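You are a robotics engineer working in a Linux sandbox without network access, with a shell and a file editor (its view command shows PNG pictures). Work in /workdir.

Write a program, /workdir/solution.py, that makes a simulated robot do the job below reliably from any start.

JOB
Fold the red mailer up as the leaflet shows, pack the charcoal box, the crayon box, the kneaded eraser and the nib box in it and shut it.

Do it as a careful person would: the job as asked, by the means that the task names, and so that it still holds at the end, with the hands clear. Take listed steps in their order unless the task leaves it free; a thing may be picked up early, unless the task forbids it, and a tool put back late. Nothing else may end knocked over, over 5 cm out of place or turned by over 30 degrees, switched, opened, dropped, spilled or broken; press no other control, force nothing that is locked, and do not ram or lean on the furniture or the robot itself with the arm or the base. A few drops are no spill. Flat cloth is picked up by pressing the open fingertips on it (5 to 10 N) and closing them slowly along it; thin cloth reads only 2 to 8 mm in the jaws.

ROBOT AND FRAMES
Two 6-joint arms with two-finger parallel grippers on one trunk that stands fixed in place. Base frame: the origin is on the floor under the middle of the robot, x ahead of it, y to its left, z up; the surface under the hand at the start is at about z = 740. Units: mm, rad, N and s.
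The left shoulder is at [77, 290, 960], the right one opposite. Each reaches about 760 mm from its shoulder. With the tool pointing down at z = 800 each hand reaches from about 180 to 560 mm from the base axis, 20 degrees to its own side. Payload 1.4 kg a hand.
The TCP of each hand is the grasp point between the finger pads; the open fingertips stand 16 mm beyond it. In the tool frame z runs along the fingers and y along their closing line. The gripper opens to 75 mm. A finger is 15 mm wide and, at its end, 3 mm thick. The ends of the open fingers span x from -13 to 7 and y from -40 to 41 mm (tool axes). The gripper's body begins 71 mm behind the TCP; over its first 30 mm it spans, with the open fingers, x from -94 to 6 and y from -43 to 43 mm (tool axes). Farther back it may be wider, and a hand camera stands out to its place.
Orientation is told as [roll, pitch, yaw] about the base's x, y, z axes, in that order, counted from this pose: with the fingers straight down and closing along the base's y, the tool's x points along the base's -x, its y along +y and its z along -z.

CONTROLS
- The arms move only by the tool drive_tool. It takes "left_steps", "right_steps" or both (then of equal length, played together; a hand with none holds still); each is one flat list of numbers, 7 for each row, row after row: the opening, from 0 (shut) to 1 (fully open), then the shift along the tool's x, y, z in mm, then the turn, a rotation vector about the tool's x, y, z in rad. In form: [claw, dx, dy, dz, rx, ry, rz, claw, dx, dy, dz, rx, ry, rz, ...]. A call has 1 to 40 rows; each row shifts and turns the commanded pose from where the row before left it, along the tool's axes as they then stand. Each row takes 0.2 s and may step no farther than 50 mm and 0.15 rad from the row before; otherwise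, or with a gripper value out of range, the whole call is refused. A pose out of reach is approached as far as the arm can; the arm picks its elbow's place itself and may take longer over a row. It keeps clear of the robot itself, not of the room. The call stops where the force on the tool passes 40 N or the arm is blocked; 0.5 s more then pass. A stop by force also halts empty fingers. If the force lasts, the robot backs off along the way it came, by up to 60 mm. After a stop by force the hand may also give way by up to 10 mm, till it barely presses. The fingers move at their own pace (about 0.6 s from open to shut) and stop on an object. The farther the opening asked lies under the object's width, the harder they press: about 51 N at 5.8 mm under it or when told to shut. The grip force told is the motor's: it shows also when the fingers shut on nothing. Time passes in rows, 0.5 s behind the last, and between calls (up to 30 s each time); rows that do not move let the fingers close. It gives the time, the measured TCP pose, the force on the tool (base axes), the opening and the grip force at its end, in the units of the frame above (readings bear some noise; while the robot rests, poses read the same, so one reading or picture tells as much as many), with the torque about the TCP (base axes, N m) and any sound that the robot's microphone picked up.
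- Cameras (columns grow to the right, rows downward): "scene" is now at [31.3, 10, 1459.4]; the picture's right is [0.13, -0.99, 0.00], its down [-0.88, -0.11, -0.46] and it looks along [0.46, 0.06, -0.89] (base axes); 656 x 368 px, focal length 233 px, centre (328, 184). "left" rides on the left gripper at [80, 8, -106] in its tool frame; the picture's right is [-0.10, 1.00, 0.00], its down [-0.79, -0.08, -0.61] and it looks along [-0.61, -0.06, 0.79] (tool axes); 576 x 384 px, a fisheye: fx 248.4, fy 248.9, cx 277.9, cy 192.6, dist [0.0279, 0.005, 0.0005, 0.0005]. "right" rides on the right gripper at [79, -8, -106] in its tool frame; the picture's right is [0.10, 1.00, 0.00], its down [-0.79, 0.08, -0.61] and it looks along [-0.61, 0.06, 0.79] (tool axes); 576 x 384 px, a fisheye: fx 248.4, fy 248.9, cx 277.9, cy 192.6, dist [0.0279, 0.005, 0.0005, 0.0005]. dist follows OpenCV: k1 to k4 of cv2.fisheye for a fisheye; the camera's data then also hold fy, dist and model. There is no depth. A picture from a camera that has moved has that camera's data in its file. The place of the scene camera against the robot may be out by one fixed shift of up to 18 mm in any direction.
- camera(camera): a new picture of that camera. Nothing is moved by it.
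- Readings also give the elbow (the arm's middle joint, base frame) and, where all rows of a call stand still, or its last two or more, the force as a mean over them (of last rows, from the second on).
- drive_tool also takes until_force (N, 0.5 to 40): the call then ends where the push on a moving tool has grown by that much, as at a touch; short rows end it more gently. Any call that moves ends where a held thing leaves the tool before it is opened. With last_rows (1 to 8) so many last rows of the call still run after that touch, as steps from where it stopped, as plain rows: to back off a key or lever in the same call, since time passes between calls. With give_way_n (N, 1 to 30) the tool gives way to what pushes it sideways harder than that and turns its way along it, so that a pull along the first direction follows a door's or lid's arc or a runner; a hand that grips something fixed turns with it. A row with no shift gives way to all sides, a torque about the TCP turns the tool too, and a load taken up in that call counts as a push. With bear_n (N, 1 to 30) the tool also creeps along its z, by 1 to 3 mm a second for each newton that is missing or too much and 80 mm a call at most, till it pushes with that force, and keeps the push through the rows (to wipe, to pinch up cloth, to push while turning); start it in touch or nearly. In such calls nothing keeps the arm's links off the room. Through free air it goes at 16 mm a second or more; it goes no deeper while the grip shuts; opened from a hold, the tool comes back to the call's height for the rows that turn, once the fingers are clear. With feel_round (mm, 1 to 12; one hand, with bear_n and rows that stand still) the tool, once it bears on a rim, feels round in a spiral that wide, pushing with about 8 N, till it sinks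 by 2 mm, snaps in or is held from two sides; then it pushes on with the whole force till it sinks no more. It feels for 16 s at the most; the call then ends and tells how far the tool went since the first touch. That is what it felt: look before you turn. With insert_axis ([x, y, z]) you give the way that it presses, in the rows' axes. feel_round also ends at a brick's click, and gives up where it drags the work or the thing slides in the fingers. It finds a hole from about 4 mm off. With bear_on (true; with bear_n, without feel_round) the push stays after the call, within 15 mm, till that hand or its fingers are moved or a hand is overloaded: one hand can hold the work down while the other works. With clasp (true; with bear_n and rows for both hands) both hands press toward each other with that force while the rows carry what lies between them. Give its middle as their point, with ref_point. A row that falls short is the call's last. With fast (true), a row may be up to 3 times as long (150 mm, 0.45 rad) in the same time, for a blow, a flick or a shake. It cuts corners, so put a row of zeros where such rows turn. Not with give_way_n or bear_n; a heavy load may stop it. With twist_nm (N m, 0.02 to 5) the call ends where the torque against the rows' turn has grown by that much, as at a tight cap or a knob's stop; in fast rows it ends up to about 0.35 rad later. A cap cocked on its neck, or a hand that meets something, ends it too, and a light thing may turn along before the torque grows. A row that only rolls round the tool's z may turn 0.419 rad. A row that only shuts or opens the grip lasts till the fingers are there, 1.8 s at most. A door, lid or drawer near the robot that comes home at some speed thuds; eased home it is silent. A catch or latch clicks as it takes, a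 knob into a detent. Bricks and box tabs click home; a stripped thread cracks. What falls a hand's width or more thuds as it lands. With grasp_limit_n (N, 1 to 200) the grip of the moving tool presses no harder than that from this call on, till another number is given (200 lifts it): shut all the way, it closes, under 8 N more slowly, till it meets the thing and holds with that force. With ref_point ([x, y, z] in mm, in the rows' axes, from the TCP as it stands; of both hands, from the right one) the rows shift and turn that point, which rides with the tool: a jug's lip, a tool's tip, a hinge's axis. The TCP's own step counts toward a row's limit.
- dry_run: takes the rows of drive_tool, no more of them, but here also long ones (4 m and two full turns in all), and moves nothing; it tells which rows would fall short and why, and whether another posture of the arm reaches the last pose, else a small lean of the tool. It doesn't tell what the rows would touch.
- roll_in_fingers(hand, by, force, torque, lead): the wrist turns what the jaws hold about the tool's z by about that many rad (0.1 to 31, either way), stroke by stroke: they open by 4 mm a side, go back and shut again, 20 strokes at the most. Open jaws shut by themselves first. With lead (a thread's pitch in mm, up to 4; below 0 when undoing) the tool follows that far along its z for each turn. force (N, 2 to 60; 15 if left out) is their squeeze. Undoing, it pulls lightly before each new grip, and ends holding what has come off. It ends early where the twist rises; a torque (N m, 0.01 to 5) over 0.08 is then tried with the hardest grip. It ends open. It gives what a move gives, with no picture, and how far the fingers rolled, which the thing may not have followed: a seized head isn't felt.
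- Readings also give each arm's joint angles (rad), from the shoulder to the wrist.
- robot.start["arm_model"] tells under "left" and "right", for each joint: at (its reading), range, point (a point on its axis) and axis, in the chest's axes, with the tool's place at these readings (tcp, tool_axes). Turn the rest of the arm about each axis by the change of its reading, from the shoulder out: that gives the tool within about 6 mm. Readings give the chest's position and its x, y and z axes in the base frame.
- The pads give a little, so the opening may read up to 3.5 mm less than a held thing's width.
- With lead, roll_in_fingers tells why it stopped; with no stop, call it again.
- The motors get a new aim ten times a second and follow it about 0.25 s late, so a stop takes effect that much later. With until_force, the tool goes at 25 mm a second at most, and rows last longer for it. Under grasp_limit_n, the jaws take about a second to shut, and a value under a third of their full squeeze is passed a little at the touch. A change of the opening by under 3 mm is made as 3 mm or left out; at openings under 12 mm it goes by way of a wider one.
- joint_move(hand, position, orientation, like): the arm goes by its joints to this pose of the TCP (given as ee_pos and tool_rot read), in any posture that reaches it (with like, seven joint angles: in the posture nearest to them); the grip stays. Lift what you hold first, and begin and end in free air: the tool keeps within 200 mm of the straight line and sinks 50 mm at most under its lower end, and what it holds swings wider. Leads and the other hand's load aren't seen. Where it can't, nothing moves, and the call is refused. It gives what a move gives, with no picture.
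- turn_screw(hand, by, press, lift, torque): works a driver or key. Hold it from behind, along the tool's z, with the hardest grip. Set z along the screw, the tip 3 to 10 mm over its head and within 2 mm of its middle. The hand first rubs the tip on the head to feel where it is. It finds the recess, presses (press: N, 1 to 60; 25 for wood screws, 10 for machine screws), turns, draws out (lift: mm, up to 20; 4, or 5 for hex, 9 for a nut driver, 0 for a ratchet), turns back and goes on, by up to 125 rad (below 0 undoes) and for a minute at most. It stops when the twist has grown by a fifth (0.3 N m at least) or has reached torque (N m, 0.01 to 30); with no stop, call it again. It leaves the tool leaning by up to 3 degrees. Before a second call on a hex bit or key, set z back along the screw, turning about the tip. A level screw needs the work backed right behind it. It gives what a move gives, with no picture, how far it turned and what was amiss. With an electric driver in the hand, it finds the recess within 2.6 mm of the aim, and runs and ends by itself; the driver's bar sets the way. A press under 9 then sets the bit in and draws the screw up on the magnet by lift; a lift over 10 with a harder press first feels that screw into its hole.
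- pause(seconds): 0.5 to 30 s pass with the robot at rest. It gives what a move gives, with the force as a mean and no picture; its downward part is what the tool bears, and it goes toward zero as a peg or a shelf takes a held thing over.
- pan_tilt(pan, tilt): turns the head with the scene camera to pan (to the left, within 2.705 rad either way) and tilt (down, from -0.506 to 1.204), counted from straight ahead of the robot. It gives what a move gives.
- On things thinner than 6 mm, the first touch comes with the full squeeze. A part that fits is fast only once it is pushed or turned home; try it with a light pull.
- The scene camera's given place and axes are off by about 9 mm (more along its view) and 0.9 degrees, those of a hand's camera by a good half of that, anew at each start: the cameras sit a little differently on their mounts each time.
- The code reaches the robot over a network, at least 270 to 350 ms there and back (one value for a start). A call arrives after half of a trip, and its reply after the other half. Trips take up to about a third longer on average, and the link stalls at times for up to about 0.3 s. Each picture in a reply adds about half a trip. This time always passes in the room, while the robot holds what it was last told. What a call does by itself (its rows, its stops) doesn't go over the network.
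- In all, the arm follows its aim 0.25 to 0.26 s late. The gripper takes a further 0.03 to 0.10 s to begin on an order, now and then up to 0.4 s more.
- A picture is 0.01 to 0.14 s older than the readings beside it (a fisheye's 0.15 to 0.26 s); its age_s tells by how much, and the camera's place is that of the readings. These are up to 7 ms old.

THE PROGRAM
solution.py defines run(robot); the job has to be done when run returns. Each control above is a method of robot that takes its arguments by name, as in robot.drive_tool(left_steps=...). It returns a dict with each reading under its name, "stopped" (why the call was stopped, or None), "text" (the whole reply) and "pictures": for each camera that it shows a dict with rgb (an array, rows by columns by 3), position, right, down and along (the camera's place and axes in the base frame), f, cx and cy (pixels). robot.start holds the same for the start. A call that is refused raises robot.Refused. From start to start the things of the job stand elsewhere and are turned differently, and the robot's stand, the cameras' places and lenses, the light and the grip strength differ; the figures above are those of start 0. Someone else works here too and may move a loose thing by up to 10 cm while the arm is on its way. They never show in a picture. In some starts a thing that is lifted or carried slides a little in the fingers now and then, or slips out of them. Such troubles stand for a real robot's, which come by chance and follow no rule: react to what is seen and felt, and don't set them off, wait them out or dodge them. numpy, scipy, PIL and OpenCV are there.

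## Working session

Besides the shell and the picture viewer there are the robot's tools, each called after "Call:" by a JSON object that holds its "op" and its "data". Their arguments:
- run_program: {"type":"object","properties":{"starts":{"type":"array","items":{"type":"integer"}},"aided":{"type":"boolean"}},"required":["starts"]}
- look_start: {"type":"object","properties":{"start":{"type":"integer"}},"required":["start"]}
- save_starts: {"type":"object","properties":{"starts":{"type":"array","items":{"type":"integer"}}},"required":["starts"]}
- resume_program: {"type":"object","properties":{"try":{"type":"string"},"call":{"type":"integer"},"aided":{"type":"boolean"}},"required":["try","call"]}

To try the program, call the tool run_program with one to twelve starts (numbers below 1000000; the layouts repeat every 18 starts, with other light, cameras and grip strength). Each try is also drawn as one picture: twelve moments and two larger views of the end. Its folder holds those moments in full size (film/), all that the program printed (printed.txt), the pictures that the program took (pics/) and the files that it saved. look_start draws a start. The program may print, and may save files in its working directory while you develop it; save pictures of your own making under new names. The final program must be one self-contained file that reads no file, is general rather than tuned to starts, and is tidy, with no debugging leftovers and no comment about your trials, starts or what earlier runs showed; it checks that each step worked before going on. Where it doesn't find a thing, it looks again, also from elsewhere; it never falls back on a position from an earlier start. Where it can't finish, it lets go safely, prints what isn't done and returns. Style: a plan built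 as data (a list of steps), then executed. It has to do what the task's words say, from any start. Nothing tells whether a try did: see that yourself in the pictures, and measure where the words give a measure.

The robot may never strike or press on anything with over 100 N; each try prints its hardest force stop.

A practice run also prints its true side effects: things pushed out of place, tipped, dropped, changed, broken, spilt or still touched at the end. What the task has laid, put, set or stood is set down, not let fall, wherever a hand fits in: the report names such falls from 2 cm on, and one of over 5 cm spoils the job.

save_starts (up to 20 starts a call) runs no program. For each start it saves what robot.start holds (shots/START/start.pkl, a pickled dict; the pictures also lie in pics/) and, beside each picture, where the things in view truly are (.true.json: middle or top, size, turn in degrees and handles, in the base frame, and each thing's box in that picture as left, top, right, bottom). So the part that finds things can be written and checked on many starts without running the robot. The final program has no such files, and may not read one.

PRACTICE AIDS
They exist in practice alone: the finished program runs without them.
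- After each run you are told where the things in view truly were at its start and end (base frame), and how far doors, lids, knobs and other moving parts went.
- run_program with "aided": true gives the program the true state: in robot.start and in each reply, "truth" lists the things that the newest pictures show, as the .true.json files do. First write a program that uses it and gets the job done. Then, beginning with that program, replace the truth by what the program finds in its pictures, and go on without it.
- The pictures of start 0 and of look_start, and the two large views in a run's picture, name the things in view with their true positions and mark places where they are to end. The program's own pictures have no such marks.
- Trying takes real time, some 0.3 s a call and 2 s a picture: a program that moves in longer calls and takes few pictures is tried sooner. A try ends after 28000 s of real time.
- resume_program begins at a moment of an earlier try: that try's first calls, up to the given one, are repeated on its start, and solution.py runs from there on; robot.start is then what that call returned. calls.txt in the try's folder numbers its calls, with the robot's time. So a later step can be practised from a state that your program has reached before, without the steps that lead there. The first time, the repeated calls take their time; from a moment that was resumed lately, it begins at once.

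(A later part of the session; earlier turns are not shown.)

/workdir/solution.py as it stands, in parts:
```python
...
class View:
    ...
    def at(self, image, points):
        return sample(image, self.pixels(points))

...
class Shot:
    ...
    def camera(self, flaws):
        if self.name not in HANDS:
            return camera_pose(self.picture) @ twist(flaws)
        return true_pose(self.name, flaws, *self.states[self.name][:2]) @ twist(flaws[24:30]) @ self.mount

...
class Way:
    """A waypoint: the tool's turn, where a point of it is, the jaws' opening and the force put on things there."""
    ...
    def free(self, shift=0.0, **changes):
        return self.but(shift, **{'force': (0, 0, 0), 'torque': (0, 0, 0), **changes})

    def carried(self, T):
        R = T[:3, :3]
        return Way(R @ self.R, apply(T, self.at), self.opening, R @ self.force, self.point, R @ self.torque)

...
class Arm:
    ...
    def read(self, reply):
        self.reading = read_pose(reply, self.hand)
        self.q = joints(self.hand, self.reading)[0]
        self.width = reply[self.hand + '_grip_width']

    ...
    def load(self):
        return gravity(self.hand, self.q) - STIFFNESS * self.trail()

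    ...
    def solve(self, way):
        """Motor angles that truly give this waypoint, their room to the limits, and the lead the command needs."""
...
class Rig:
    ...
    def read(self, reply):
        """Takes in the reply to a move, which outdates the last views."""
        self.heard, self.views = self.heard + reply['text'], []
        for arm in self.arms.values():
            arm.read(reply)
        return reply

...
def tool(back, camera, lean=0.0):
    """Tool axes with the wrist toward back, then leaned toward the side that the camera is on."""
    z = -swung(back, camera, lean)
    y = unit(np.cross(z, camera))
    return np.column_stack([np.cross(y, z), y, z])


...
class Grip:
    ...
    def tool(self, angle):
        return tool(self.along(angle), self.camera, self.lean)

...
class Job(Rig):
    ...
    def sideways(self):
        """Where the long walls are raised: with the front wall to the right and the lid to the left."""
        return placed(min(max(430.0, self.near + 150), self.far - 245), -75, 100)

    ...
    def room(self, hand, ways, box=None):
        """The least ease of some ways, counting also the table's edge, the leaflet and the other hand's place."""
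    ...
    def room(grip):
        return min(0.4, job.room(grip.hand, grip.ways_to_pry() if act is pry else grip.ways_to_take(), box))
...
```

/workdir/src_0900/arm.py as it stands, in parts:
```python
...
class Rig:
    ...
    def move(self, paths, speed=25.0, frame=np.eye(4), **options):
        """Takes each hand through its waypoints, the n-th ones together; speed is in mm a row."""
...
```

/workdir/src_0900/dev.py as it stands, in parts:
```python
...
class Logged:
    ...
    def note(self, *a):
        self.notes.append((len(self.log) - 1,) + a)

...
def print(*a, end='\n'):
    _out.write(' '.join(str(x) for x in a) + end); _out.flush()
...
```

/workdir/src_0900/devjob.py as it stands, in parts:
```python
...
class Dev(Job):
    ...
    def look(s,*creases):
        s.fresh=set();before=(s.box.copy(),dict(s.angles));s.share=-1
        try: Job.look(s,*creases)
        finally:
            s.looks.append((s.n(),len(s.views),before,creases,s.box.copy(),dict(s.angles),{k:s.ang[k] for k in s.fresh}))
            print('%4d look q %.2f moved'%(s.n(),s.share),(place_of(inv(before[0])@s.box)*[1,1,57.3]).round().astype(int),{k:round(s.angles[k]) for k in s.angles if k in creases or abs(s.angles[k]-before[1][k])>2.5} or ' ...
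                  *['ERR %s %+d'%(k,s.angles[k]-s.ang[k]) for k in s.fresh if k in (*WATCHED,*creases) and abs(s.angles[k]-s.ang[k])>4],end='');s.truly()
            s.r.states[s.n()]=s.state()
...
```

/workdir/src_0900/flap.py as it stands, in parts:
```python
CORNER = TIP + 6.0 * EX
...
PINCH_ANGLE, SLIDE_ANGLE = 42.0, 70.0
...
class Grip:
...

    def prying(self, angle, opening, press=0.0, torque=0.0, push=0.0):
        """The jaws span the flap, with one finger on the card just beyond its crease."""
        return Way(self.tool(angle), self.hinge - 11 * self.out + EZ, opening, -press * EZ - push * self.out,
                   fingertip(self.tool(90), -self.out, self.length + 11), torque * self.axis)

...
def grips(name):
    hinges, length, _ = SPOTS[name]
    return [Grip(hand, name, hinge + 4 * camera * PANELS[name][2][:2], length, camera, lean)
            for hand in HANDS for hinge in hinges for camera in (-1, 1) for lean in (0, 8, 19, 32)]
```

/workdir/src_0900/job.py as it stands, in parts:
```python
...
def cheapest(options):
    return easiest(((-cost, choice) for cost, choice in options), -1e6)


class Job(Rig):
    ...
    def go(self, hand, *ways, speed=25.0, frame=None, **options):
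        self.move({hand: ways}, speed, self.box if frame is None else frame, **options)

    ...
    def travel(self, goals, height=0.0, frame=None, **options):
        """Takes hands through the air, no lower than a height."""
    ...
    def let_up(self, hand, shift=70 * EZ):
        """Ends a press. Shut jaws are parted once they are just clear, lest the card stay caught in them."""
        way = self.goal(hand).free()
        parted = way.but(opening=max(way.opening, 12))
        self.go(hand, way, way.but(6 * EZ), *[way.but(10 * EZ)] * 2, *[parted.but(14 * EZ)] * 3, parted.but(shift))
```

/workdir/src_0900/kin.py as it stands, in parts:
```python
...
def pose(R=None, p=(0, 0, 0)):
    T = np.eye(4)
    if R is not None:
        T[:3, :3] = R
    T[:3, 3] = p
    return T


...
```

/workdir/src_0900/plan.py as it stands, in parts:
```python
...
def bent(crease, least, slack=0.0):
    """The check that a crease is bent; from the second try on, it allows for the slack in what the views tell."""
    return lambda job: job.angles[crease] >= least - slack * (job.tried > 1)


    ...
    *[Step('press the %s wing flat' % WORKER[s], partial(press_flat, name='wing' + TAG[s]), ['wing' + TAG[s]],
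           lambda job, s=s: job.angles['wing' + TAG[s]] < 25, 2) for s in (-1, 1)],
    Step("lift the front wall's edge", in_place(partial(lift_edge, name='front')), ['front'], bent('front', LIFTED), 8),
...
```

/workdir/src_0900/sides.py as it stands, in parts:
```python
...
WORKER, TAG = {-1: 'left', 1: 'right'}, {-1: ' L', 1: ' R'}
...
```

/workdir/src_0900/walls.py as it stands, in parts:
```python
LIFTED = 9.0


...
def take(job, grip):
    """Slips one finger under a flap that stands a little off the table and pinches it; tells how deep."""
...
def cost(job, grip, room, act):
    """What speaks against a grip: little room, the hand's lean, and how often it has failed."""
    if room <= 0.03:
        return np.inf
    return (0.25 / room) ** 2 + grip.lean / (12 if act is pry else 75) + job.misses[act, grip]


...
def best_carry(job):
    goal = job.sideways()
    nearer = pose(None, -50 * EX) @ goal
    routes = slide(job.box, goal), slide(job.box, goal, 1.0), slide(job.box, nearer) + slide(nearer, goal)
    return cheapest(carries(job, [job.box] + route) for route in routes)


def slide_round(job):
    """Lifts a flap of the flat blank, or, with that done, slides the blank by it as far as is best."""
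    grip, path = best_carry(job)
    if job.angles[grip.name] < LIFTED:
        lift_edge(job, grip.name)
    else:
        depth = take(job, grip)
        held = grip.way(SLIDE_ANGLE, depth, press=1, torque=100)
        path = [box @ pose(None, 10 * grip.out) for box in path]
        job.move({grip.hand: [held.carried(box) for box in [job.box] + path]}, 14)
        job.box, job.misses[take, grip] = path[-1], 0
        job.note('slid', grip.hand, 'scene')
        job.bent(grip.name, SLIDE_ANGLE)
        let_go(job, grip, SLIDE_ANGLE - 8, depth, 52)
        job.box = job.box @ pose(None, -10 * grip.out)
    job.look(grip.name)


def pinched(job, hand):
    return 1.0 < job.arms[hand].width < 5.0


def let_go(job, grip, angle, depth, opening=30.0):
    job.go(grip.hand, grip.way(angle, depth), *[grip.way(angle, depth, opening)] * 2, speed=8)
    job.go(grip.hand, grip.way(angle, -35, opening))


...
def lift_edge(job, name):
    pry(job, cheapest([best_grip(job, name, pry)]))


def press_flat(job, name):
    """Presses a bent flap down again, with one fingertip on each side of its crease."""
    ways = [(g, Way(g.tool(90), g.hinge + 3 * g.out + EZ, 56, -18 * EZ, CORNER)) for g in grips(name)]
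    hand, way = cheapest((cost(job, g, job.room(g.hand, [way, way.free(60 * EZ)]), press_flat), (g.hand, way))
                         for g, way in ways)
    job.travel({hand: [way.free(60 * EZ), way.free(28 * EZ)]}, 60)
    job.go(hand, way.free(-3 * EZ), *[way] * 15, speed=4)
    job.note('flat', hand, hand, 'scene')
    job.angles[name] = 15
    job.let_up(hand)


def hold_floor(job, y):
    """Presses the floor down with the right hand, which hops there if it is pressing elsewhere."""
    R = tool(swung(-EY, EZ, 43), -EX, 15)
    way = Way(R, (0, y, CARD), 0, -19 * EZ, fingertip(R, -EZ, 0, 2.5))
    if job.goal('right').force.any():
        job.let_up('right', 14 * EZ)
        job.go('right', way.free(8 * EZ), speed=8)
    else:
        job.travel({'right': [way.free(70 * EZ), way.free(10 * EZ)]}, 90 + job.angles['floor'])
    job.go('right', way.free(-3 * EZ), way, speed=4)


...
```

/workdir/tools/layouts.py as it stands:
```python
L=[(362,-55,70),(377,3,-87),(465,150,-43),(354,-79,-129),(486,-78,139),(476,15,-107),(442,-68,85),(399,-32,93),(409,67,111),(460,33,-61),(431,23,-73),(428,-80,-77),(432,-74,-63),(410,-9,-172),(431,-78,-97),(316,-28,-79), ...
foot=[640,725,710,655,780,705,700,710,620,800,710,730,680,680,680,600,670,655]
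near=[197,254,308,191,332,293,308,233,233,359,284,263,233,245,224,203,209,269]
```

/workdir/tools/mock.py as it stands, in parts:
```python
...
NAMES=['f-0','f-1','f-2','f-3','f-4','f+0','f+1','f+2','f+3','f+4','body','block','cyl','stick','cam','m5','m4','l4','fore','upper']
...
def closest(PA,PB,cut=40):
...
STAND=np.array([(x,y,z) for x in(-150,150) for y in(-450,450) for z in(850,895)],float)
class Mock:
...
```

View /workdir/pics/ends121.png

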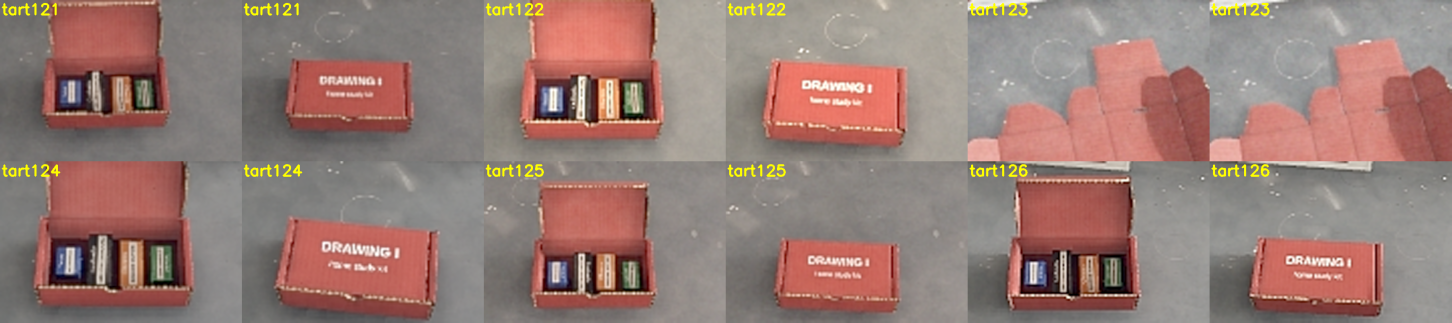

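```bash
cd /workdir && cat tools/mock.py | head -50; cat > /tmp/wing.py <<'E'
import sys;sys.path.insert(0,'/workdir/tools')
from view import *
os.chdir('/tmp');g={};exec(compile(open('/workdir/solution.py').read(),'/workdir/solution.py','exec'),g)
from layouts import L,foot,near
m=Mock(g,15);x=g['Job'](m);x.far=foot[15];x.near=near[15];print(x.far,x.near,g['place_of'](x.sideways()))
EZ=g['EZ'];Way=g['Way']
for box in [g['on_table'](334,-109,np.radians(10)),x.sideways()]:
  x.box=box
  for gr in g['grips']('wing L'):
    way=Way(gr.tool(90), gr.hinge + 3 * gr.out + EZ, 56, -18 * EZ, g['CORNER'])
    r=x.room(gr.hand,[way,way.free(60*EZ)]);c=g['cost'](x,gr,r,g['press_flat'])
    if c<1e5:
        res=[]
        for w in (way.free(60*EZ),way.free(28*EZ),way):
            W=w.carried(box);q,_,lead=x.arms[gr.hand].solve(W)
            res.append([(round(a),NAMES[b]) for a,b,_ in [closest(g['arm_parts'](gr.hand,T,56)[:-1],[STAND],199) for T in (W.pose,g['forward'](gr.hand,q+lead))]])
        print(gr.hand,gr.camera.round(),gr.lean,'room %.2f cost %.2f'%(r,c),W.at.round(),q.round(2),res)
E
python /tmp/wing.py; grep -h "out of reach" runs/094_start33/out.txt | head -3; python - <<'E'
import pickle
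log=pickle.load(open('/workdir/runs/094_start33/log.pkl','rb'))
print(type(log),len(log))
for i in range(137,143):
    t=log[i][2].get('text','');print(i,log[i][0],[l for l in t.split('\n') if 'reach' in l or 'left_ee' in l or 'left_joint' in l or 'left joint' in l])
E
```

```text
from common import *
from scipy.spatial import ConvexHull
from scipy.optimize import nnls
NAMES=['f-0','f-1','f-2','f-3','f-4','f+0','f+1','f+2','f+3','f+4','body','block','cyl','stick','cam','m5','m4','l4','fore','upper']
def cdist(A,B,cut=40):
    g=np.maximum(np.maximum(A.min(0)-B.max(0),B.min(0)-A.max(0)),0)
    if np.linalg.norm(g)>cut: return np.linalg.norm(g)
    c=A.mean(0);M=np.zeros((5,len(A)+len(B)));M[:3]=np.vstack([A-c,c-B]).T;M[3,:len(A)]=1e4;M[4,len(A):]=1e4
    return nnls(M,np.array([0,0,0,1e4,1e4]),maxiter=2000)[1]
def closest(PA,PB,cut=40):
    best=(cut,-1,-1)
    la=np.array([p.min(0) for p in PA]);ha=np.array([p.max(0) for p in PA]);lb=np.array([p.min(0) for p in PB]);hb=np.array([p.max(0) for p in PB])
    g=np.linalg.norm(np.maximum(np.maximum(la[:,None]-hb[None],lb[None]-ha[:,None]),0),axis=2)
    for k in np.argsort(g.ravel()):
        i,j=divmod(k,len(PB))
        if g[i,j]>=best[0]: break
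        d=cdist(PA[i],PB[j],1e9)
        if d<best[0]: best=(d,i,j)
    return best
STAND=np.array([(x,y,z) for x in(-150,150) for y in(-450,450) for z in(850,895)],float)
class Mock:
    Refused=RuntimeError
    def __init__(s,g,start):
        s.g=g;s.start=pickle.load(open(f'/workdir/shots/{start}/start.pkl','rb'));s.x=None;s.n=0;s.log=[0]
600 203 [ 361.08 -109.47    0.17]
left [0. 1. 0.] 0 room 0.14 cost 3.04 [216.  41. 742.] [ 1.08  0.6   1.98  0.54  1.57 -0.32] [[(14, 'f-4'), (15, 'f-4')], [(14, 'f-4'), (15, 'f-4')], [(25, 'body'), (38, 'body')]]
left [0. 1. 0.] 8 room 0.10 cost 6.58 [216.  41. 742.] [ 1.05  0.5   2.15  0.36  1.52 -0.34] [[(12, 'f-4'), (14, 'f-4')], [(12, 'f-4'), (14, 'f-4')], [(24, 'body'), (32, 'body')]]
left [0. 1. 0.] 0 room 0.41 cost 0.36 [243.  40. 742.] [ 1.01  0.64  1.91  0.58  1.57 -0.38] [[(41, 'f-4'), (43, 'f-4')], [(41, 'f-4'), (43, 'f-4')], [(50, 'f-4'), (57, 'body')]]
left [0. 1. 0.] 8 room 0.36 cost 0.60 [243.  40. 742.] [ 0.99  0.54  2.07  0.39  1.51 -0.41] [[(40, 'f-4'), (41, 'f-4')], [(40, 'f-4'), (41, 'f-4')], [(49, 'f-4'), (49, 'body')]]
left [0. 1. 0.] 19 room 0.22 cost 1.53 [243.  40. 742.] [ 0.94  0.42  2.29  0.13  1.43 -0.44] [[(37, 'f-4'), (39, 'f-4')], [(37, 'f-4'), (39, 'f-4')], [(48, 'body'), (42, 'body')]]
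left [0. 1. 0.] 32 room 0.04 cost 31.31 [243.  40. 742.] [ 0.87  0.35  2.52 -0.21  1.3  -0.46] [[(34, 'f-4'), (36, 'f-4')], [(37, 'f-4'), (38, 'f-4')], [(44, 'f-4'), (34, 'cyl')]]
right [-0. -1. -0.] 0 room 0.22 cost 1.24 [245.  32. 742.] [ 1.14  0.81  1.59  0.73  1.57 -0.61] [[(26, 'f+4'), (27, 'f+4')], [(26, 'f+4'), (27, 'f+4')], [(36, 'body'), (42, 'fore')]]
right [-0. -1. -0.] 8 room 0.22 cost 1.38 [245.  32. 742.] [ 1.1   0.71  1.76  0.55  1.48 -0.64] [[(28, 'f+4'), (30, 'f+4')], [(28, 'f+4'), (29, 'f+4')], [(32, 'f+4'), (43, 'body')]]
right [-0. -1. -0.] 19 room 0.22 cost 1.57 [245.  32. 742.] [ 1.04  0.6   1.97  0.31  1.36 -0.67] [[(34, 'f+4'), (36, 'f+4')], [(32, 'f+4'), (33, 'f+4')], [(32, 'f+4'), (35, 'body')]]
right [-0. -1. -0.] 32 room 0.21 cost 1.82 [245.  32. 742.] [ 0.96  0.52  2.18  0.02  1.19 -0.7 ] [[(41, 'f+4'), (43, 'f+4')], [(36, 'f+4'), (37, 'f+4')], [(36, 'f+4'), (33, 'body')]]
 140 TEXT ['left hand out of reach, approached as far as the arm can: row 12 (row 12: t']
press the left wing flat: a move was cut short: out of reach
 141 TEXT ['left hand out of reach, approached as far as the arm can: row 1 (row 1: the']
<class 'tuple'> 2Traceback (most recent call last):
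  File "<stdin>", line 5, in <module>
IndexError: tuple index out of range
```

```bash
cd /workdir && for r in 092_start15 098_start51 104_start69; do grep -A3 "^def press_flat" runs/$r/solution.py | tail -2 | cut -c1-140; done; for r in 090_start13 104_start69; do sed -n '/slide the mailer round/,/lift the front/p' runs/$r/out.txt | cut -c1-170; done; python - <<'E'
import pickle,numpy as np
for r in ('092_start15','094_start33','098_start51','104_start69'):
    shots,looks,fl,off=pickle.load(open(f'/workdir/runs/{r}/shots.pkl','rb'))
    print(r,[(l[0],l[4][:2,3].round().tolist(),round(np.degrees(np.arctan2(l[4][1,0],l[4][0,0]))),round(l[5]['wing L']),round(l[5]['tuck'])) for l in looks if 90<l[0]<160])
E
```

```text
    ways = [(g, Way(g.tool(90), g.hinge + 3 * g.out + EZ, 56, -18 * EZ, CORNER)) for g in grips(name)]
    hand, way = cheapest((cost(job, g, job.room(g.hand, [way, way.free(60 * EZ)]), press_flat), (g.hand, way)) for g, way in ways)
    ways = [(g, Way(g.tool(90), g.hinge + 3 * g.out + EZ, 56, -18 * EZ, CORNER)) for g in grips(name)]
    hand, way = cheapest((cost(job, g, job.room(g.hand, [way, way.free(60 * EZ)]), press_flat), (g.hand, way))
    ways = [(g, Way(g.tool(90), g.hinge + 3 * g.out + EZ, 56, -18 * EZ, CORNER)) for g in grips(name)]
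    hand, way = cheapest((cost(job, g, job.room(g.hand, [way, way.free(60 * EZ)]), press_flat), (g.hand, way))
== 109 slide the mailer round t=268
 112 closed l off [ 1 -1  1] F [  8   0 -23] w 56.3
 113 pry l off [-3 -3 -1] F [  7   0 -22] w 33.8
 119 look q 0.90 moved [ 3 -1 -1] {'wing L': 16}
== 119 slide the mailer round t=316
 121 taken l off [2 0 2] F [ 0  0 -1] w 2.2
 122 slid l off [3 0 1] F [-1  0  0] w 2.2
 129 look q 0.87 moved [-9 -3 -2] {'wing L': 36}
== 129 slide the mailer round t=362
 132 closed l off [-1 -1  1] F [  0  -8 -21] w 62.1
 133 pry l off [-2  2 -1] F [  0  -7 -21] w 47.8
 139 look q 0.87 moved [ 0 -4  0] {'tuck': 18}
== 139 slide the mailer round t=398
 141 taken l off [2 1 4] F [ 1 -1 -2] w 2.4
 142 slid l off [ 2 -4  3] F [ 0  1 -2] w 2.4
 149 look q 0.88 moved [-13   0  -1] {'tuck': 33}
== 149 press the left wing flat t=428
 151 flat l off [-4  2  0] F [  0   0 -18] w 56.2
 157 look q 0.87 moved [-1 -4 -2] {'wing L': 9}
== 157 lift the front wall's edge t=451Traceback (most recent call last):
  File "<stdin>", line 3, in <module>
FileNotFoundError: [Errno 2] No such file or directory: '/workdir/runs/092_start15/shots.pkl'
```

```bash
cd /workdir && python - <<'E'
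p='src/walls.py';s=open(p).read()
s=s.replace("LIFTED = 9.0\n","LIFTED, IN_THE_WAY = 9.0, 25.0\n")
a=s.index('def slide_round(job):');b=s.index('def pinched(')
s=s[:a]+'''def slide_by(job, grip, path):
    depth = take(job, grip)
    held = grip.way(SLIDE_ANGLE, depth, press=1, torque=100)
    path = [box @ pose(None, 10 * grip.out) for box in path]
    job.move({grip.hand: [held.carried(box) for box in [job.box] + path]}, 14)
    job.box, job.misses[take, grip] = path[-1], 0
    job.note('slid', grip.hand, 'scene')
    job.bent(grip.name, SLIDE_ANGLE)
    let_go(job, grip, SLIDE_ANGLE - 8, depth, 52)
    job.box = job.box @ pose(None, -10 * grip.out)


def slide_round(job):
    """Lifts a flap of the flat blank, or, with that done, slides the blank by it as far as is best.

    A wing that has served its turn is first pressed flat if it would be harder to get at afterwards.
    """
    grip, path = best_carry(job)
    name = next((wing for wing in ('wing L', 'wing R') if wing != grip.name and job.angles[wing] >= IN_THE_WAY
                 and best_press(job, wing)[0] < best_press(job, wing, path[-1])[0]), grip.name)
    if name != grip.name:
        press_flat(job, name)
    elif job.angles[name] < LIFTED:
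        lift_edge(job, name)
    else:
        slide_by(job, grip, path)
    job.look(name)


'''+s[b:]
a=s.index('def press_flat(job, name):');b=s.index('def hold_floor(')
s=s[:a]+'''def best_press(job, name, box=None):
    """The cost of the best grip to press a flap flat with, and that grip."""
    return min(((cost(job, g, job.room(g.hand, [g.pressing(), g.pressing().free(60 * EZ)], box), press_flat), g)
                for g in grips(name)), key=lambda option: option[0])


def press_flat(job, name):
    grip = cheapest([best_press(job, name)])
    hand, way = grip.hand, grip.pressing()
    job.misses[press_flat, grip] += 1
    job.travel({hand: [way.free(60 * EZ), way.free(28 * EZ)]}, 60)
    job.go(hand, way.free(-3 * EZ), *[way] * 15, speed=4)
    job.note('flat', hand, hand, 'scene')
    job.angles[name] = 15
    job.let_up(hand)


'''+s[b:]
open(p,'w').write(s)
p='src/flap.py';s=open(p).read()
s=s.replace('''    def prying(self, angle''','''    def pressing(self):
        """One fingertip bears down on each side of the crease."""
        return Way(self.tool(90), self.hinge - self.out + EZ, 56, -18 * EZ, CORNER)

    def prying(self, angle''')
open(p,'w').write(s)
p='src/plan.py';s=open(p).read()
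s=s.replace("job.angles['wing' + TAG[s]] < 25, 2)","job.angles['wing' + TAG[s]] < IN_THE_WAY, 4)")
open(p,'w').write(s)
E
LAST=8 ./go.sh; V=1 LAST=6 timeout 550 python tools/check.py 15 | cut -c1-220; grep -n "wing" src/model.py | head
```

```text
1 stand_aside:1038/play:784 ['left', 'right'] arms 99 upper upper stand 99 upper low 206 upper room 0.06 far -203
> find the things to pack 0s [] 
> make room 2s [('nib ', 508, -176, 503, -280)] 
> make room 2s [('char', 475, 261, 483, 260)] 
> make room 1s [('cray', 289, -315, 363, -380)] 
> slide the mailer round 27s [] {'wing L': 14}
> slide the mailer round 20s [] {'wing L': 33}
> slide the mailer round 11s [] {'wing L': 15}
> slide the mailer round 11s [] {'tuck': 14, 'wing L': 15}
> slide the mailer round 9s [] {'tuck': 33, 'wing L': 15}
ok 54 calls 175 s
27:                ('wing', 'lid', 86.9, [(86.9, 107.5), (99.3, 109.6), (113.4, 121.4), (130.0, 147.4),
```

Call:
{"op": "run_program", "data": {"starts": [123,33,51], "aided": true}}

```text
start 123: the program ran to its end; ended at 581 s after 200 calls; force stops 0; side effects: none; picture: runs/122_start123/film.png
truly, at the start (base frame, mm): red mailer middle [316.0, -28.0, 741.0], turned -79.0 degrees; charcoal box middle [475.0, 261.0, 748.0], turned -109.0 degrees; red mailer inside top [320.0, -28.0, 743.0], turned -79.0 degrees; crayon box middle [289.0, -315.0, 748.0], turned 172.0 degrees; kneaded eraser middle [485.0, 354.0, 748.0], turned -39.0 degrees; nib box middle [508.0, -176.0, 748.0], turned -161.0 degrees; red mailer left wall top middle [286.0, 124.0, 741.0], turned to -0.0 degrees (shut 90.0, open 0.0); red mailer left outer wall middle [292.0, 94.0, 741.0], turned to -0.0 degrees (shut 90.0, open 0.0); red mailer left inner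 wall middle [281.0, 152.0, 741.0], turned to 0.0 degrees (shut 90.0, open 0.0); red mailer left back ear middle [369.0, 101.0, 741.0], turned to 0.0 degrees (shut 90.0, open 0.0); red mailer left front ear middle [218.0, 72.0, 741.0], turned to -0.0 degrees (shut 90.0, open 0.0); red mailer left lid wing middle [448.0, 105.0, 741.0], turned to 0.0 degrees (shut 90.0, open 0.0); red mailer back wall middle [393.0, -14.0, 741.0], turned to -0.0 degrees (shut 90.0, open 0.0); red mailer right front ear middle [263.0, -158.0, 741.0], turned to -0.0 degrees (shut 90.0, open 0.0); red mailer right outer wall middle [340.0, -151.0, 741.0], turned to -0.0 degrees (shut 90.0, open 0.0); red mailer right wall top middle [345.0, -180.0, 741.0], turned to -0.0 degrees (shut 90.0, open 0.0)
truly, at the end (base frame, mm): red mailer middle [335.0, -108.0, 742.0], turned 10.0 degrees; charcoal box middle [475.0, 256.0, 748.0], turned 179.0 degrees; red mailer inside top [335.0, -104.0, 743.0], turned 10.0 degrees; crayon box middle [348.0, -386.0, 748.0], turned -150.0 degrees; kneaded eraser middle [485.0, 354.0, 748.0], turned -39.0 degrees; nib box middle [509.0, -269.0, 748.0], turned -151.0 degrees; red mailer front wall middle [348.0, -180.0, 756.0], turned to 33.0 degrees (shut 90.0, open 0.0); red mailer left front ear middle [233.0, -200.0, 756.0], turned to 0.0 degrees (shut 90.0, open 0.0); red mailer tuck flap middle [295.0, 113.0, 752.0], turned to 26.8 degrees (shut 90.0, open 0.0); red mailer right front ear middle [464.0, -158.0, 756.0], turned to 0.1 degrees (shut 90.0, open 0.0); red mailer left outer wall middle [212.0, -130.0, 742.0], turned to 0.1 degrees (shut 90.0, open 0.0); red mailer left wall top middle [183.0, -135.0, 742.0], turned to -0.0 degrees (shut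 90.0, open 0.0); red mailer right lid wing middle [412.0, 64.0, 742.0], turned to 0.1 degrees (shut 90.0, open 0.0); red mailer left inner wall middle [154.0, -141.0, 742.0], turned to -0.0 degrees (shut 90.0, open 0.0); red mailer right outer wall middle [458.0, -85.0, 742.0], turned to 0.0 degrees (shut 90.0, open 0.0); red mailer lid middle [308.0, 44.0, 742.0], turned to 0.2 degrees (shut 90.0, open 0.0)
truly, parts that move: red mailer left wall top turns from 90 (shut) to 0 (open) degrees: -0 at the start, -0 to -0 on the way, -0 at the end; red mailer left outer wall turns from 90 (shut) to 0 (open) degrees: -0 at the start, -0 to 0.2 on the way, 0.1 at the end; red mailer left inner wall turns from 90 (shut) to 0 (open) degrees: 0 at the start, 0 to 0 on the way, -0 at the end; red mailer left back ear turns from 90 (shut) to 0 (open) degrees: 0 at the start, 0 to 0.1 on the way, 0.1 at the end; red mailer left front ear turns from 90 (shut) to 0 (open) degrees: -0 at the start, -0 to -0 on the way, 0 at the end; red mailer left lid wing turns from 90 (shut) to 0 (open) degrees: 0 at the start, 0 to 69 on the way, 12.3 at the end; red mailer back wall turns from 90 (shut) to 0 (open) degrees: -0 at the start, -0 to 2.4 on the way, 0.3 at the end; red mailer right front ear turns from 90 (shut) to 0 (open) degrees: -0 at the start, -0 to 0.1 on the way, 0.1 at the end

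start 33: the program ran to its end; ended at 479 s after 168 calls; force stops 0; side effects: none; picture: runs/122_start33/film.png
truly, at the start (base frame, mm): red mailer middle [316.0, -28.0, 741.0], turned -79.0 degrees; charcoal box middle [475.0, 261.0, 748.0], turned -109.0 degrees; red mailer inside top [320.0, -28.0, 743.0], turned -79.0 degrees; crayon box middle [289.0, -315.0, 748.0], turned 172.0 degrees; kneaded eraser middle [485.0, 354.0, 748.0], turned -39.0 degrees; nib box middle [508.0, -176.0, 748.0], turned -161.0 degrees; red mailer right outer wall middle [340.0, -151.0, 741.0], turned to -0.0 degrees (shut 90.0, open 0.0); red mailer right front ear middle [263.0, -158.0, 741.0], turned to -0.0 degrees (shut 90.0, open 0.0); red mailer right wall top middle [345.0, -180.0, 741.0], turned to -0.0 degrees (shut 90.0, open 0.0); red mailer left inner wall middle [281.0, 152.0, 741.0], turned to 0.0 degrees (shut 90.0, open 0.0); red mailer left back ear middle [369.0, 101.0, 741.0], turned to 0.0 degrees (shut 90.0, open 0.0); red mailer left wall top middle [286.0, 124.0, 741.0], turned to -0.0 degrees (shut 90.0, open 0.0); red mailer front wall middle [240.0, -43.0, 741.0], turned to 0.0 degrees (shut 90.0, open 0.0); red mailer right inner wall middle [351.0, -209.0, 741.0], turned to 0.0 degrees (shut 90.0, open 0.0); red mailer right back ear middle [413.0, -129.0, 741.0], turned to 0.0 degrees (shut 90.0, open 0.0); red mailer left outer wall middle [292.0, 94.0, 741.0], turned to -0.0 degrees (shut 90.0, open 0.0)
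truly, at the end (base frame, mm): red mailer middle [343.0, -110.0, 742.0], turned 9.0 degrees; charcoal box middle [473.0, 256.0, 748.0], turned 179.0 degrees; red mailer inside top [342.0, -106.0, 743.0], turned 9.0 degrees; crayon box middle [365.0, -388.0, 748.0], turned 180.0 degrees; kneaded eraser middle [485.0, 354.0, 748.0], turned -39.0 degrees; nib box middle [507.0, -289.0, 748.0], turned -150.0 degrees; red mailer front wall middle [355.0, -185.0, 750.0], turned to 18.4 degrees (shut 90.0, open 0.0); red mailer left front ear middle [239.0, -202.0, 749.0], turned to 0.0 degrees (shut 90.0, open 0.0); red mailer tuck flap middle [309.0, 111.0, 756.0], turned to 36.1 degrees (shut 90.0, open 0.0); red mailer right front ear middle [470.0, -166.0, 749.0], turned to 0.1 degrees (shut 90.0, open 0.0); red mailer left outer wall middle [219.0, -129.0, 742.0], turned to 0.3 degrees (shut 90.0, open 0.0); red mailer left wall top middle [190.0, -133.0, 742.0], turned to -0.0 degrees (shut 90.0, open 0.0); red mailer left inner wall middle [161.0, -138.0, 742.0], turned to -0.0 degrees (shut 90.0, open 0.0); red mailer right lid wing middle [424.0, 60.0, 742.0], turned to 0.1 degrees (shut 90.0, open 0.0); red mailer lid middle [319.0, 43.0, 742.0], turned to 0.2 degrees (shut 90.0, open 0.0); red mailer right outer wall middle [466.0, -90.0, 742.0], turned to 0.4 degrees (shut 90.0, open 0.0)
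truly, parts that move: red mailer right outer wall turns from 90 (shut) to 0 (open) degrees: -0 at the start, -0 to 0.4 on the way, 0.4 at the end; red mailer right front ear turns from 90 (shut) to 0 (open) degrees: -0 at the start, -0 to 0.2 on the way, 0.1 at the end; red mailer right wall top turns from 90 (shut) to 0 (open) degrees: -0 at the start, -0 to -0 on the way, -0 at the end; red mailer left inner wall turns from 90 (shut) to 0 (open) degrees: 0 at the start, 0 to 0 on the way, -0 at the end; red mailer left back ear turns from 90 (shut) to 0 (open) degrees: 0 at the start, 0 to 0.1 on the way, 0.1 at the end; red mailer left wall top turns from 90 (shut) to 0 (open) degrees: -0 at the start, -0 to -0 on the way, -0 at the end; red mailer front wall turns from 90 (shut) to 0 (open) degrees: 0 at the start, 0 to 18.4 on the way, 18.4 at the end; red mailer right inner wall turns from 90 (shut) to 0 (open) degrees: 0 at the start, 0 to 0 on the way, 0 at the end

start 51: the program ran to its end; ended at 489 s after 168 calls; force stops 0; side effects: none; picture: runs/122_start51/film.png
truly, at the start (base frame, mm): red mailer middle [316.0, -28.0, 741.0], turned -79.0 degrees; charcoal box middle [475.0, 261.0, 748.0], turned -109.0 degrees; red mailer inside top [320.0, -28.0, 743.0], turned -79.0 degrees; crayon box middle [289.0, -315.0, 748.0], turned 172.0 degrees; kneaded eraser middle [485.0, 354.0, 748.0], turned -39.0 degrees; nib box middle [508.0, -176.0, 748.0], turned -161.0 degrees; red mailer left outer wall middle [292.0, 94.0, 741.0], turned to -0.0 degrees (shut 90.0, open 0.0); red mailer left wall top middle [286.0, 124.0, 741.0], turned to -0.0 degrees (shut 90.0, open 0.0); red mailer left inner wall middle [281.0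, 152.0, 741.0], turned to 0.0 degrees (shut 90.0, open 0.0); red mailer left back ear middle [369.0, 101.0, 741.0], turned to 0.0 degrees (shut 90.0, open 0.0); red mailer left front ear middle [218.0, 72.0, 741.0], turned to -0.0 degrees (shut 90.0, open 0.0); red mailer front wall middle [240.0, -43.0, 741.0], turned to 0.0 degrees (shut 90.0, open 0.0); red mailer right front ear middle [263.0, -158.0, 741.0], turned to -0.0 degrees (shut 90.0, open 0.0); red mailer left lid wing middle [448.0, 105.0, 741.0], turned to 0.0 degrees (shut 90.0, open 0.0); red mailer back wall middle [393.0, -14.0, 741.0], turned to -0.0 degrees (shut 90.0, open 0.0); red mailer right outer wall middle [340.0, -151.0, 741.0], turned to -0.0 degrees (shut 90.0, open 0.0)
truly, at the end (base frame, mm): red mailer middle [348.0, -113.0, 742.0], turned 9.0 degrees; charcoal box middle [472.0, 255.0, 748.0], turned 179.0 degrees; red mailer inside top [347.0, -109.0, 743.0], turned 9.0 degrees; crayon box middle [365.0, -389.0, 748.0], turned 180.0 degrees; kneaded eraser middle [485.0, 354.0, 748.0], turned -39.0 degrees; nib box middle [528.0, -270.0, 748.0], turned -150.0 degrees; red mailer front wall middle [359.0, -188.0, 750.0], turned to 17.9 degrees (shut 90.0, open 0.0); red mailer left front ear middle [243.0, -205.0, 749.0], turned to 0.0 degrees (shut 90.0, open 0.0); red mailer tuck flap middle [314.0, 107.0, 755.0], turned to 36.4 degrees (shut 90.0, open 0.0); red mailer right front ear middle [475.0, -169.0, 749.0], turned to 0.3 degrees (shut 90.0, open 0.0); red mailer left outer wall middle [224.0, -132.0, 742.0], turned to 0.1 degrees (shut 90.0, open 0.0); red mailer left wall top middle [195.0, -136.0, 742.0], turned to -0.0 degrees (shut 90.0, open 0.0); red mailer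 left inner wall middle [166.0, -141.0, 742.0], turned to -0.0 degrees (shut 90.0, open 0.0); red mailer right outer wall middle [471.0, -94.0, 742.0], turned to 0.2 degrees (shut 90.0, open 0.0); red mailer right lid wing middle [429.0, 57.0, 742.0], turned to 0.1 degrees (shut 90.0, open 0.0); red mailer lid middle [324.0, 40.0, 741.0], turned to 0.0 degrees (shut 90.0, open 0.0)
truly, parts that move: red mailer left outer wall turns from 90 (shut) to 0 (open) degrees: -0 at the start, -0 to 0.1 on the way, 0.1 at the end; red mailer left wall top turns from 90 (shut) to 0 (open) degrees: -0 at the start, -0 to -0 on the way, -0 at the end; red mailer left inner wall turns from 90 (shut) to 0 (open) degrees: 0 at the start, 0 to 0 on the way, -0 at the end; red mailer left back ear turns from 90 (shut) to 0 (open) degrees: 0 at the start, 0 to 0.1 on the way, 0.1 at the end; red mailer left front ear turns from 90 (shut) to 0 (open) degrees: -0 at the start, -0 to -0 on the way, 0 at the end; red mailer front wall turns from 90 (shut) to 0 (open) degrees: 0 at the start, 0 to 44.2 on the way, 17.9 at the end; red mailer right front ear turns from 90 (shut) to 0 (open) degrees: -0 at the start, -0 to 0.3 on the way, 0.3 at the end; red mailer left lid wing turns from 90 (shut) to 0 (open) degrees: 0 at the start, 0 to 69.6 on the way, 12.4 at the end
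```

```bash
cd /workdir && for r in 122_start123 122_start33 122_start51; do echo "#### $r"; sed -n '/slide the mailer round/,$p' runs/$r/out.txt | cut -c1-170; done
```

```text
#### 122_start123
== 106 slide the mailer round t=259
 109 closed l off [2 0 2] F [  8   0 -23] w 56.4 | true [-1  0  0]  
 111 pry l off [-7 -4 -2] F [  7   0 -22] w 40.3 | true [ 0 -1  0]  {'wing L': 42}
 118 look q 0.89 moved [ 0  0 -1] {'wing L': 12} ERR wing L -5 | true [1 0 0]  {'wing L': 18}
== 118 slide the mailer round t=308
 120 taken l off [ 1 -1  1] F [ 0  0 -1] w 2.1 | true [ 2 -1  0]  {'wing L': 41}
 122 slid l off [4 1 2] F [ 0  0 -2] w 2.1 | true [4 1 0]  {'wing L': 69}
 130 look q 0.84 moved [-5  1 -1] {'tuck': 1, 'wing L': 36} | true [ 1 -1  1]  {'wing L': 37}
== 130 slide the mailer round t=351
 132 flat l off [-5 -3  0] F [  0   0 -19] w 55.6 | true [ 1 -1  1]  {'wing L': 1}
 140 look q 0.85 moved [0 0 0] {'wing L': 11} | true [2 0 0]  {'wing L': 12}
== 140 slide the mailer round t=387
 143 closed l off [ 0 -2  1] F [  0  -8 -21] w 64.5 | true [1 1 0]  
 145 pry l off [-2  0 -1] F [  0  -6 -22] w 48.1 | true [ 1 -4  0]  {'tuck': 43}
 152 look q 0.81 moved [ 0 -6  0] {'tuck': 18} | true [1 0 0]  {'tuck': 20}
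== 152 slide the mailer round t=425
 154 taken l off [ 0 -4  5] F [-1  0 -2] w 2.3 | true [-1 -6  0]  {'tuck': 37}
 156 slid l off [0 1 2] F [ 1 -1 -4] w 2.3 | true [-2  0  0]  {'tuck': 69}
 164 look q 0.76 moved [-3  1  0] {'tuck': 101, 'wing L': 8} ERR wing L -4 ERR tuck +66 | true [0 0 0]  {'tuck': 35}
== 164 slide the mailer round t=457
 166 taken l off [ 0 -1 -1] F [0 0 0] w 0.0 | true [0 1 0]  {'tuck': 32}
slide the mailer round: the flap was missed
    ['slide_round:1305', 'slide_by:1281', 'take:1239']
 176 look q 0.80 moved [-1 14  0] {'front': 1, 'tuck': 24, 'front ear L': 45, 'wing L': 9, 'front ear R': 1, 'wing R': -2} ERR front ear L +45 | true [1 0 0]  {'tuck': 27
== 176 slide the mailer round t=494
 179 closed r off [-2 -1  0] F [  0   8 -21] w 63.7 | true [ 1 -3  0]  
 181 pry r off [-3 -3 -2] F [  0   7 -20] w 47.8 | true [1 0 1]  {'front': 16}
 188 look q 0.80 moved [0 2 1] {'front': 14} | true [ 1 -1  0]  
== 188 slide the mailer round t=547
 190 taken r off [-3  3  3] F [ 0  0 -2] w 2.6 | true [-1  2  0] z 3 tilt 3 {'front': 37}
 192 slid r off [-1  6  2] F [ 0 -1 -2] w 2.6 | true [1 6 0] z 2 tilt 1 {'front': 66}
 200 look q 0.78 moved [1 7 1] {'front': 32} | true [ 0 -2  0]  {'front': 33}
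DONE
cpu 162
#### 122_start33
== 98 slide the mailer round t=249
 101 closed l off [2 1 2] F [  8   0 -22] w 56.8 | true [-2  0  0]  
 103 pry l off [-7 -3 -2] F [  7   0 -22] w 40.0 | true [-1  0  0]  {'wing L': 43}
 110 look q 0.90 moved [0 0 0] {'wing L': 16} | true [1 0 0]  {'wing L': 19}
== 110 slide the mailer round t=298
 112 taken l off [0 0 1] F [ 0  0 -1] w 2.2 | true [-2 -1 -2]  {'wing L': 41}
 114 slid l off [2 3 1] F [ 0 -1 -3] w 2.2 | true [-1  2 -1]  {'wing L': 69}
 122 look q 0.86 moved [-9  1 -1] {'wing L': 37} | true [1 0 1]  {'wing L': 37}
== 122 slide the mailer round t=343
 124 flat l off [-5  0  0] F [  0   0 -19] w 56.0 | true [ 0 -1  0]  {'wing L': 1}
 132 look q 0.86 moved [0 0 0] {'wing L': 11} | true [1 0 0]  {'wing L': 12}
== 132 slide the mailer round t=379
 135 closed l off [-2 -3  0] F [  0  -8 -21] w 63.2 | true [1 1 0]  
 137 pry l off [-3 -1  0] F [  0  -6 -22] w 51.8 | true [1 0 0]  {'tuck': 46}
 144 look q 0.84 moved [ 0 -6  0] {'tuck': 18} | true [1 0 0]  {'tuck': 21}
== 144 slide the mailer round t=415
 146 taken l off [ 0 -4  4] F [-1  0 -2] w 2.4 | true [-1 -5  0]  {'tuck': 37}
 148 slid l off [ 1 -1  1] F [ 0 -1 -4] w 2.4 | true [-2 -1  0]  {'tuck': 68}
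 156 look q 0.83 moved [-3  3 -1] {'tuck': 25} ERR wing R -4 ERR tuck -11 | true [ 0 -1  0]  {'tuck': 36}
== 156 lift the front wall's edge t=449
 159 closed r off [-2  1  0] F [  0   8 -20] w 67.0 | true [ 0 -3  0]  
 161 pry r off [-3  4 -3] F [  0   6 -21] w 47.4 | true [0 0 0]  {'front': 18}
 168 look q 0.82 moved [2 3 0] {'front': 17} ERR wing R -4 ERR tuck -11 | true [-1 -2  0]  
DONE
cpu 106
#### 122_start51
== 98 slide the mailer round t=250
 101 closed l off [3 1 3] F [  8   0 -23] w 56.9 | true [-1  0  0]  
 103 pry l off [-6 -4 -2] F [  7   0 -22] w 41.0 | true [0 0 0]  {'wing L': 43}
 110 look q 0.92 moved [0 0 0] {'wing L': 17} | true [1 0 0]  {'wing L': 18}
== 110 slide the mailer round t=300
 112 taken l off [0 0 1] F [ 1  0 -1] w 2.0 | true [ 0 -1 -1]  {'wing L': 42}
 114 slid l off [1 2 2] F [ 1 -1 -4] w 2.0 | true [-1  2  0]  {'wing L': 70}
 122 look q 0.87 moved [-8  0 -1] {'wing L': 37} | true [1 0 0]  {'wing L': 37}
== 122 slide the mailer round t=347
 124 flat l off [-3 -4  1] F [  0   0 -20] w 56.2 | true [1 0 0]  {'wing L': 1}
 132 look q 0.87 moved [0 0 0] {'wing L': 12} | true [1 0 0]  {'wing L': 12}
== 132 slide the mailer round t=385
 135 closed l off [-1 -2  2] F [  0  -8 -22] w 63.6 | true [1 1 0]  
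 137 pry l off [-3  5 -1] F [  0  -7 -21] w 43.3 | true [ 1 -1  0]  {'tuck': 42}
 144 look q 0.87 moved [ 1 -5  0] {'tuck': 18} | true [1 0 0]  {'tuck': 20}
== 144 slide the mailer round t=423
 146 taken l off [ 1 -1  5] F [ 1 -1 -2] w 2.0 | true [-7 -5  0]  {'tuck': 39}
 148 slid l off [ 3 -4  3] F [ 1  0 -4] w 2.0 | true [-9 -5 -1]  {'tuck': 68}
 156 look q 0.87 moved [-10   0  -1] {'tuck': 34} | true [ 0 -1  0]  {'tuck': 36}
== 156 lift the front wall's edge t=459
 159 closed r off [-3  0  1] F [  0   8 -21] w 65.5 | true [ 1 -3  0]  
 161 pry r off [-5 -2 -1] F [  0   7 -21] w 53.4 | true [2 2 0]  {'front': 18}
 168 look q 0.87 moved [1 4 0] {'front': 16} | true [ 0 -2  0]  
DONE
cpu 116
```

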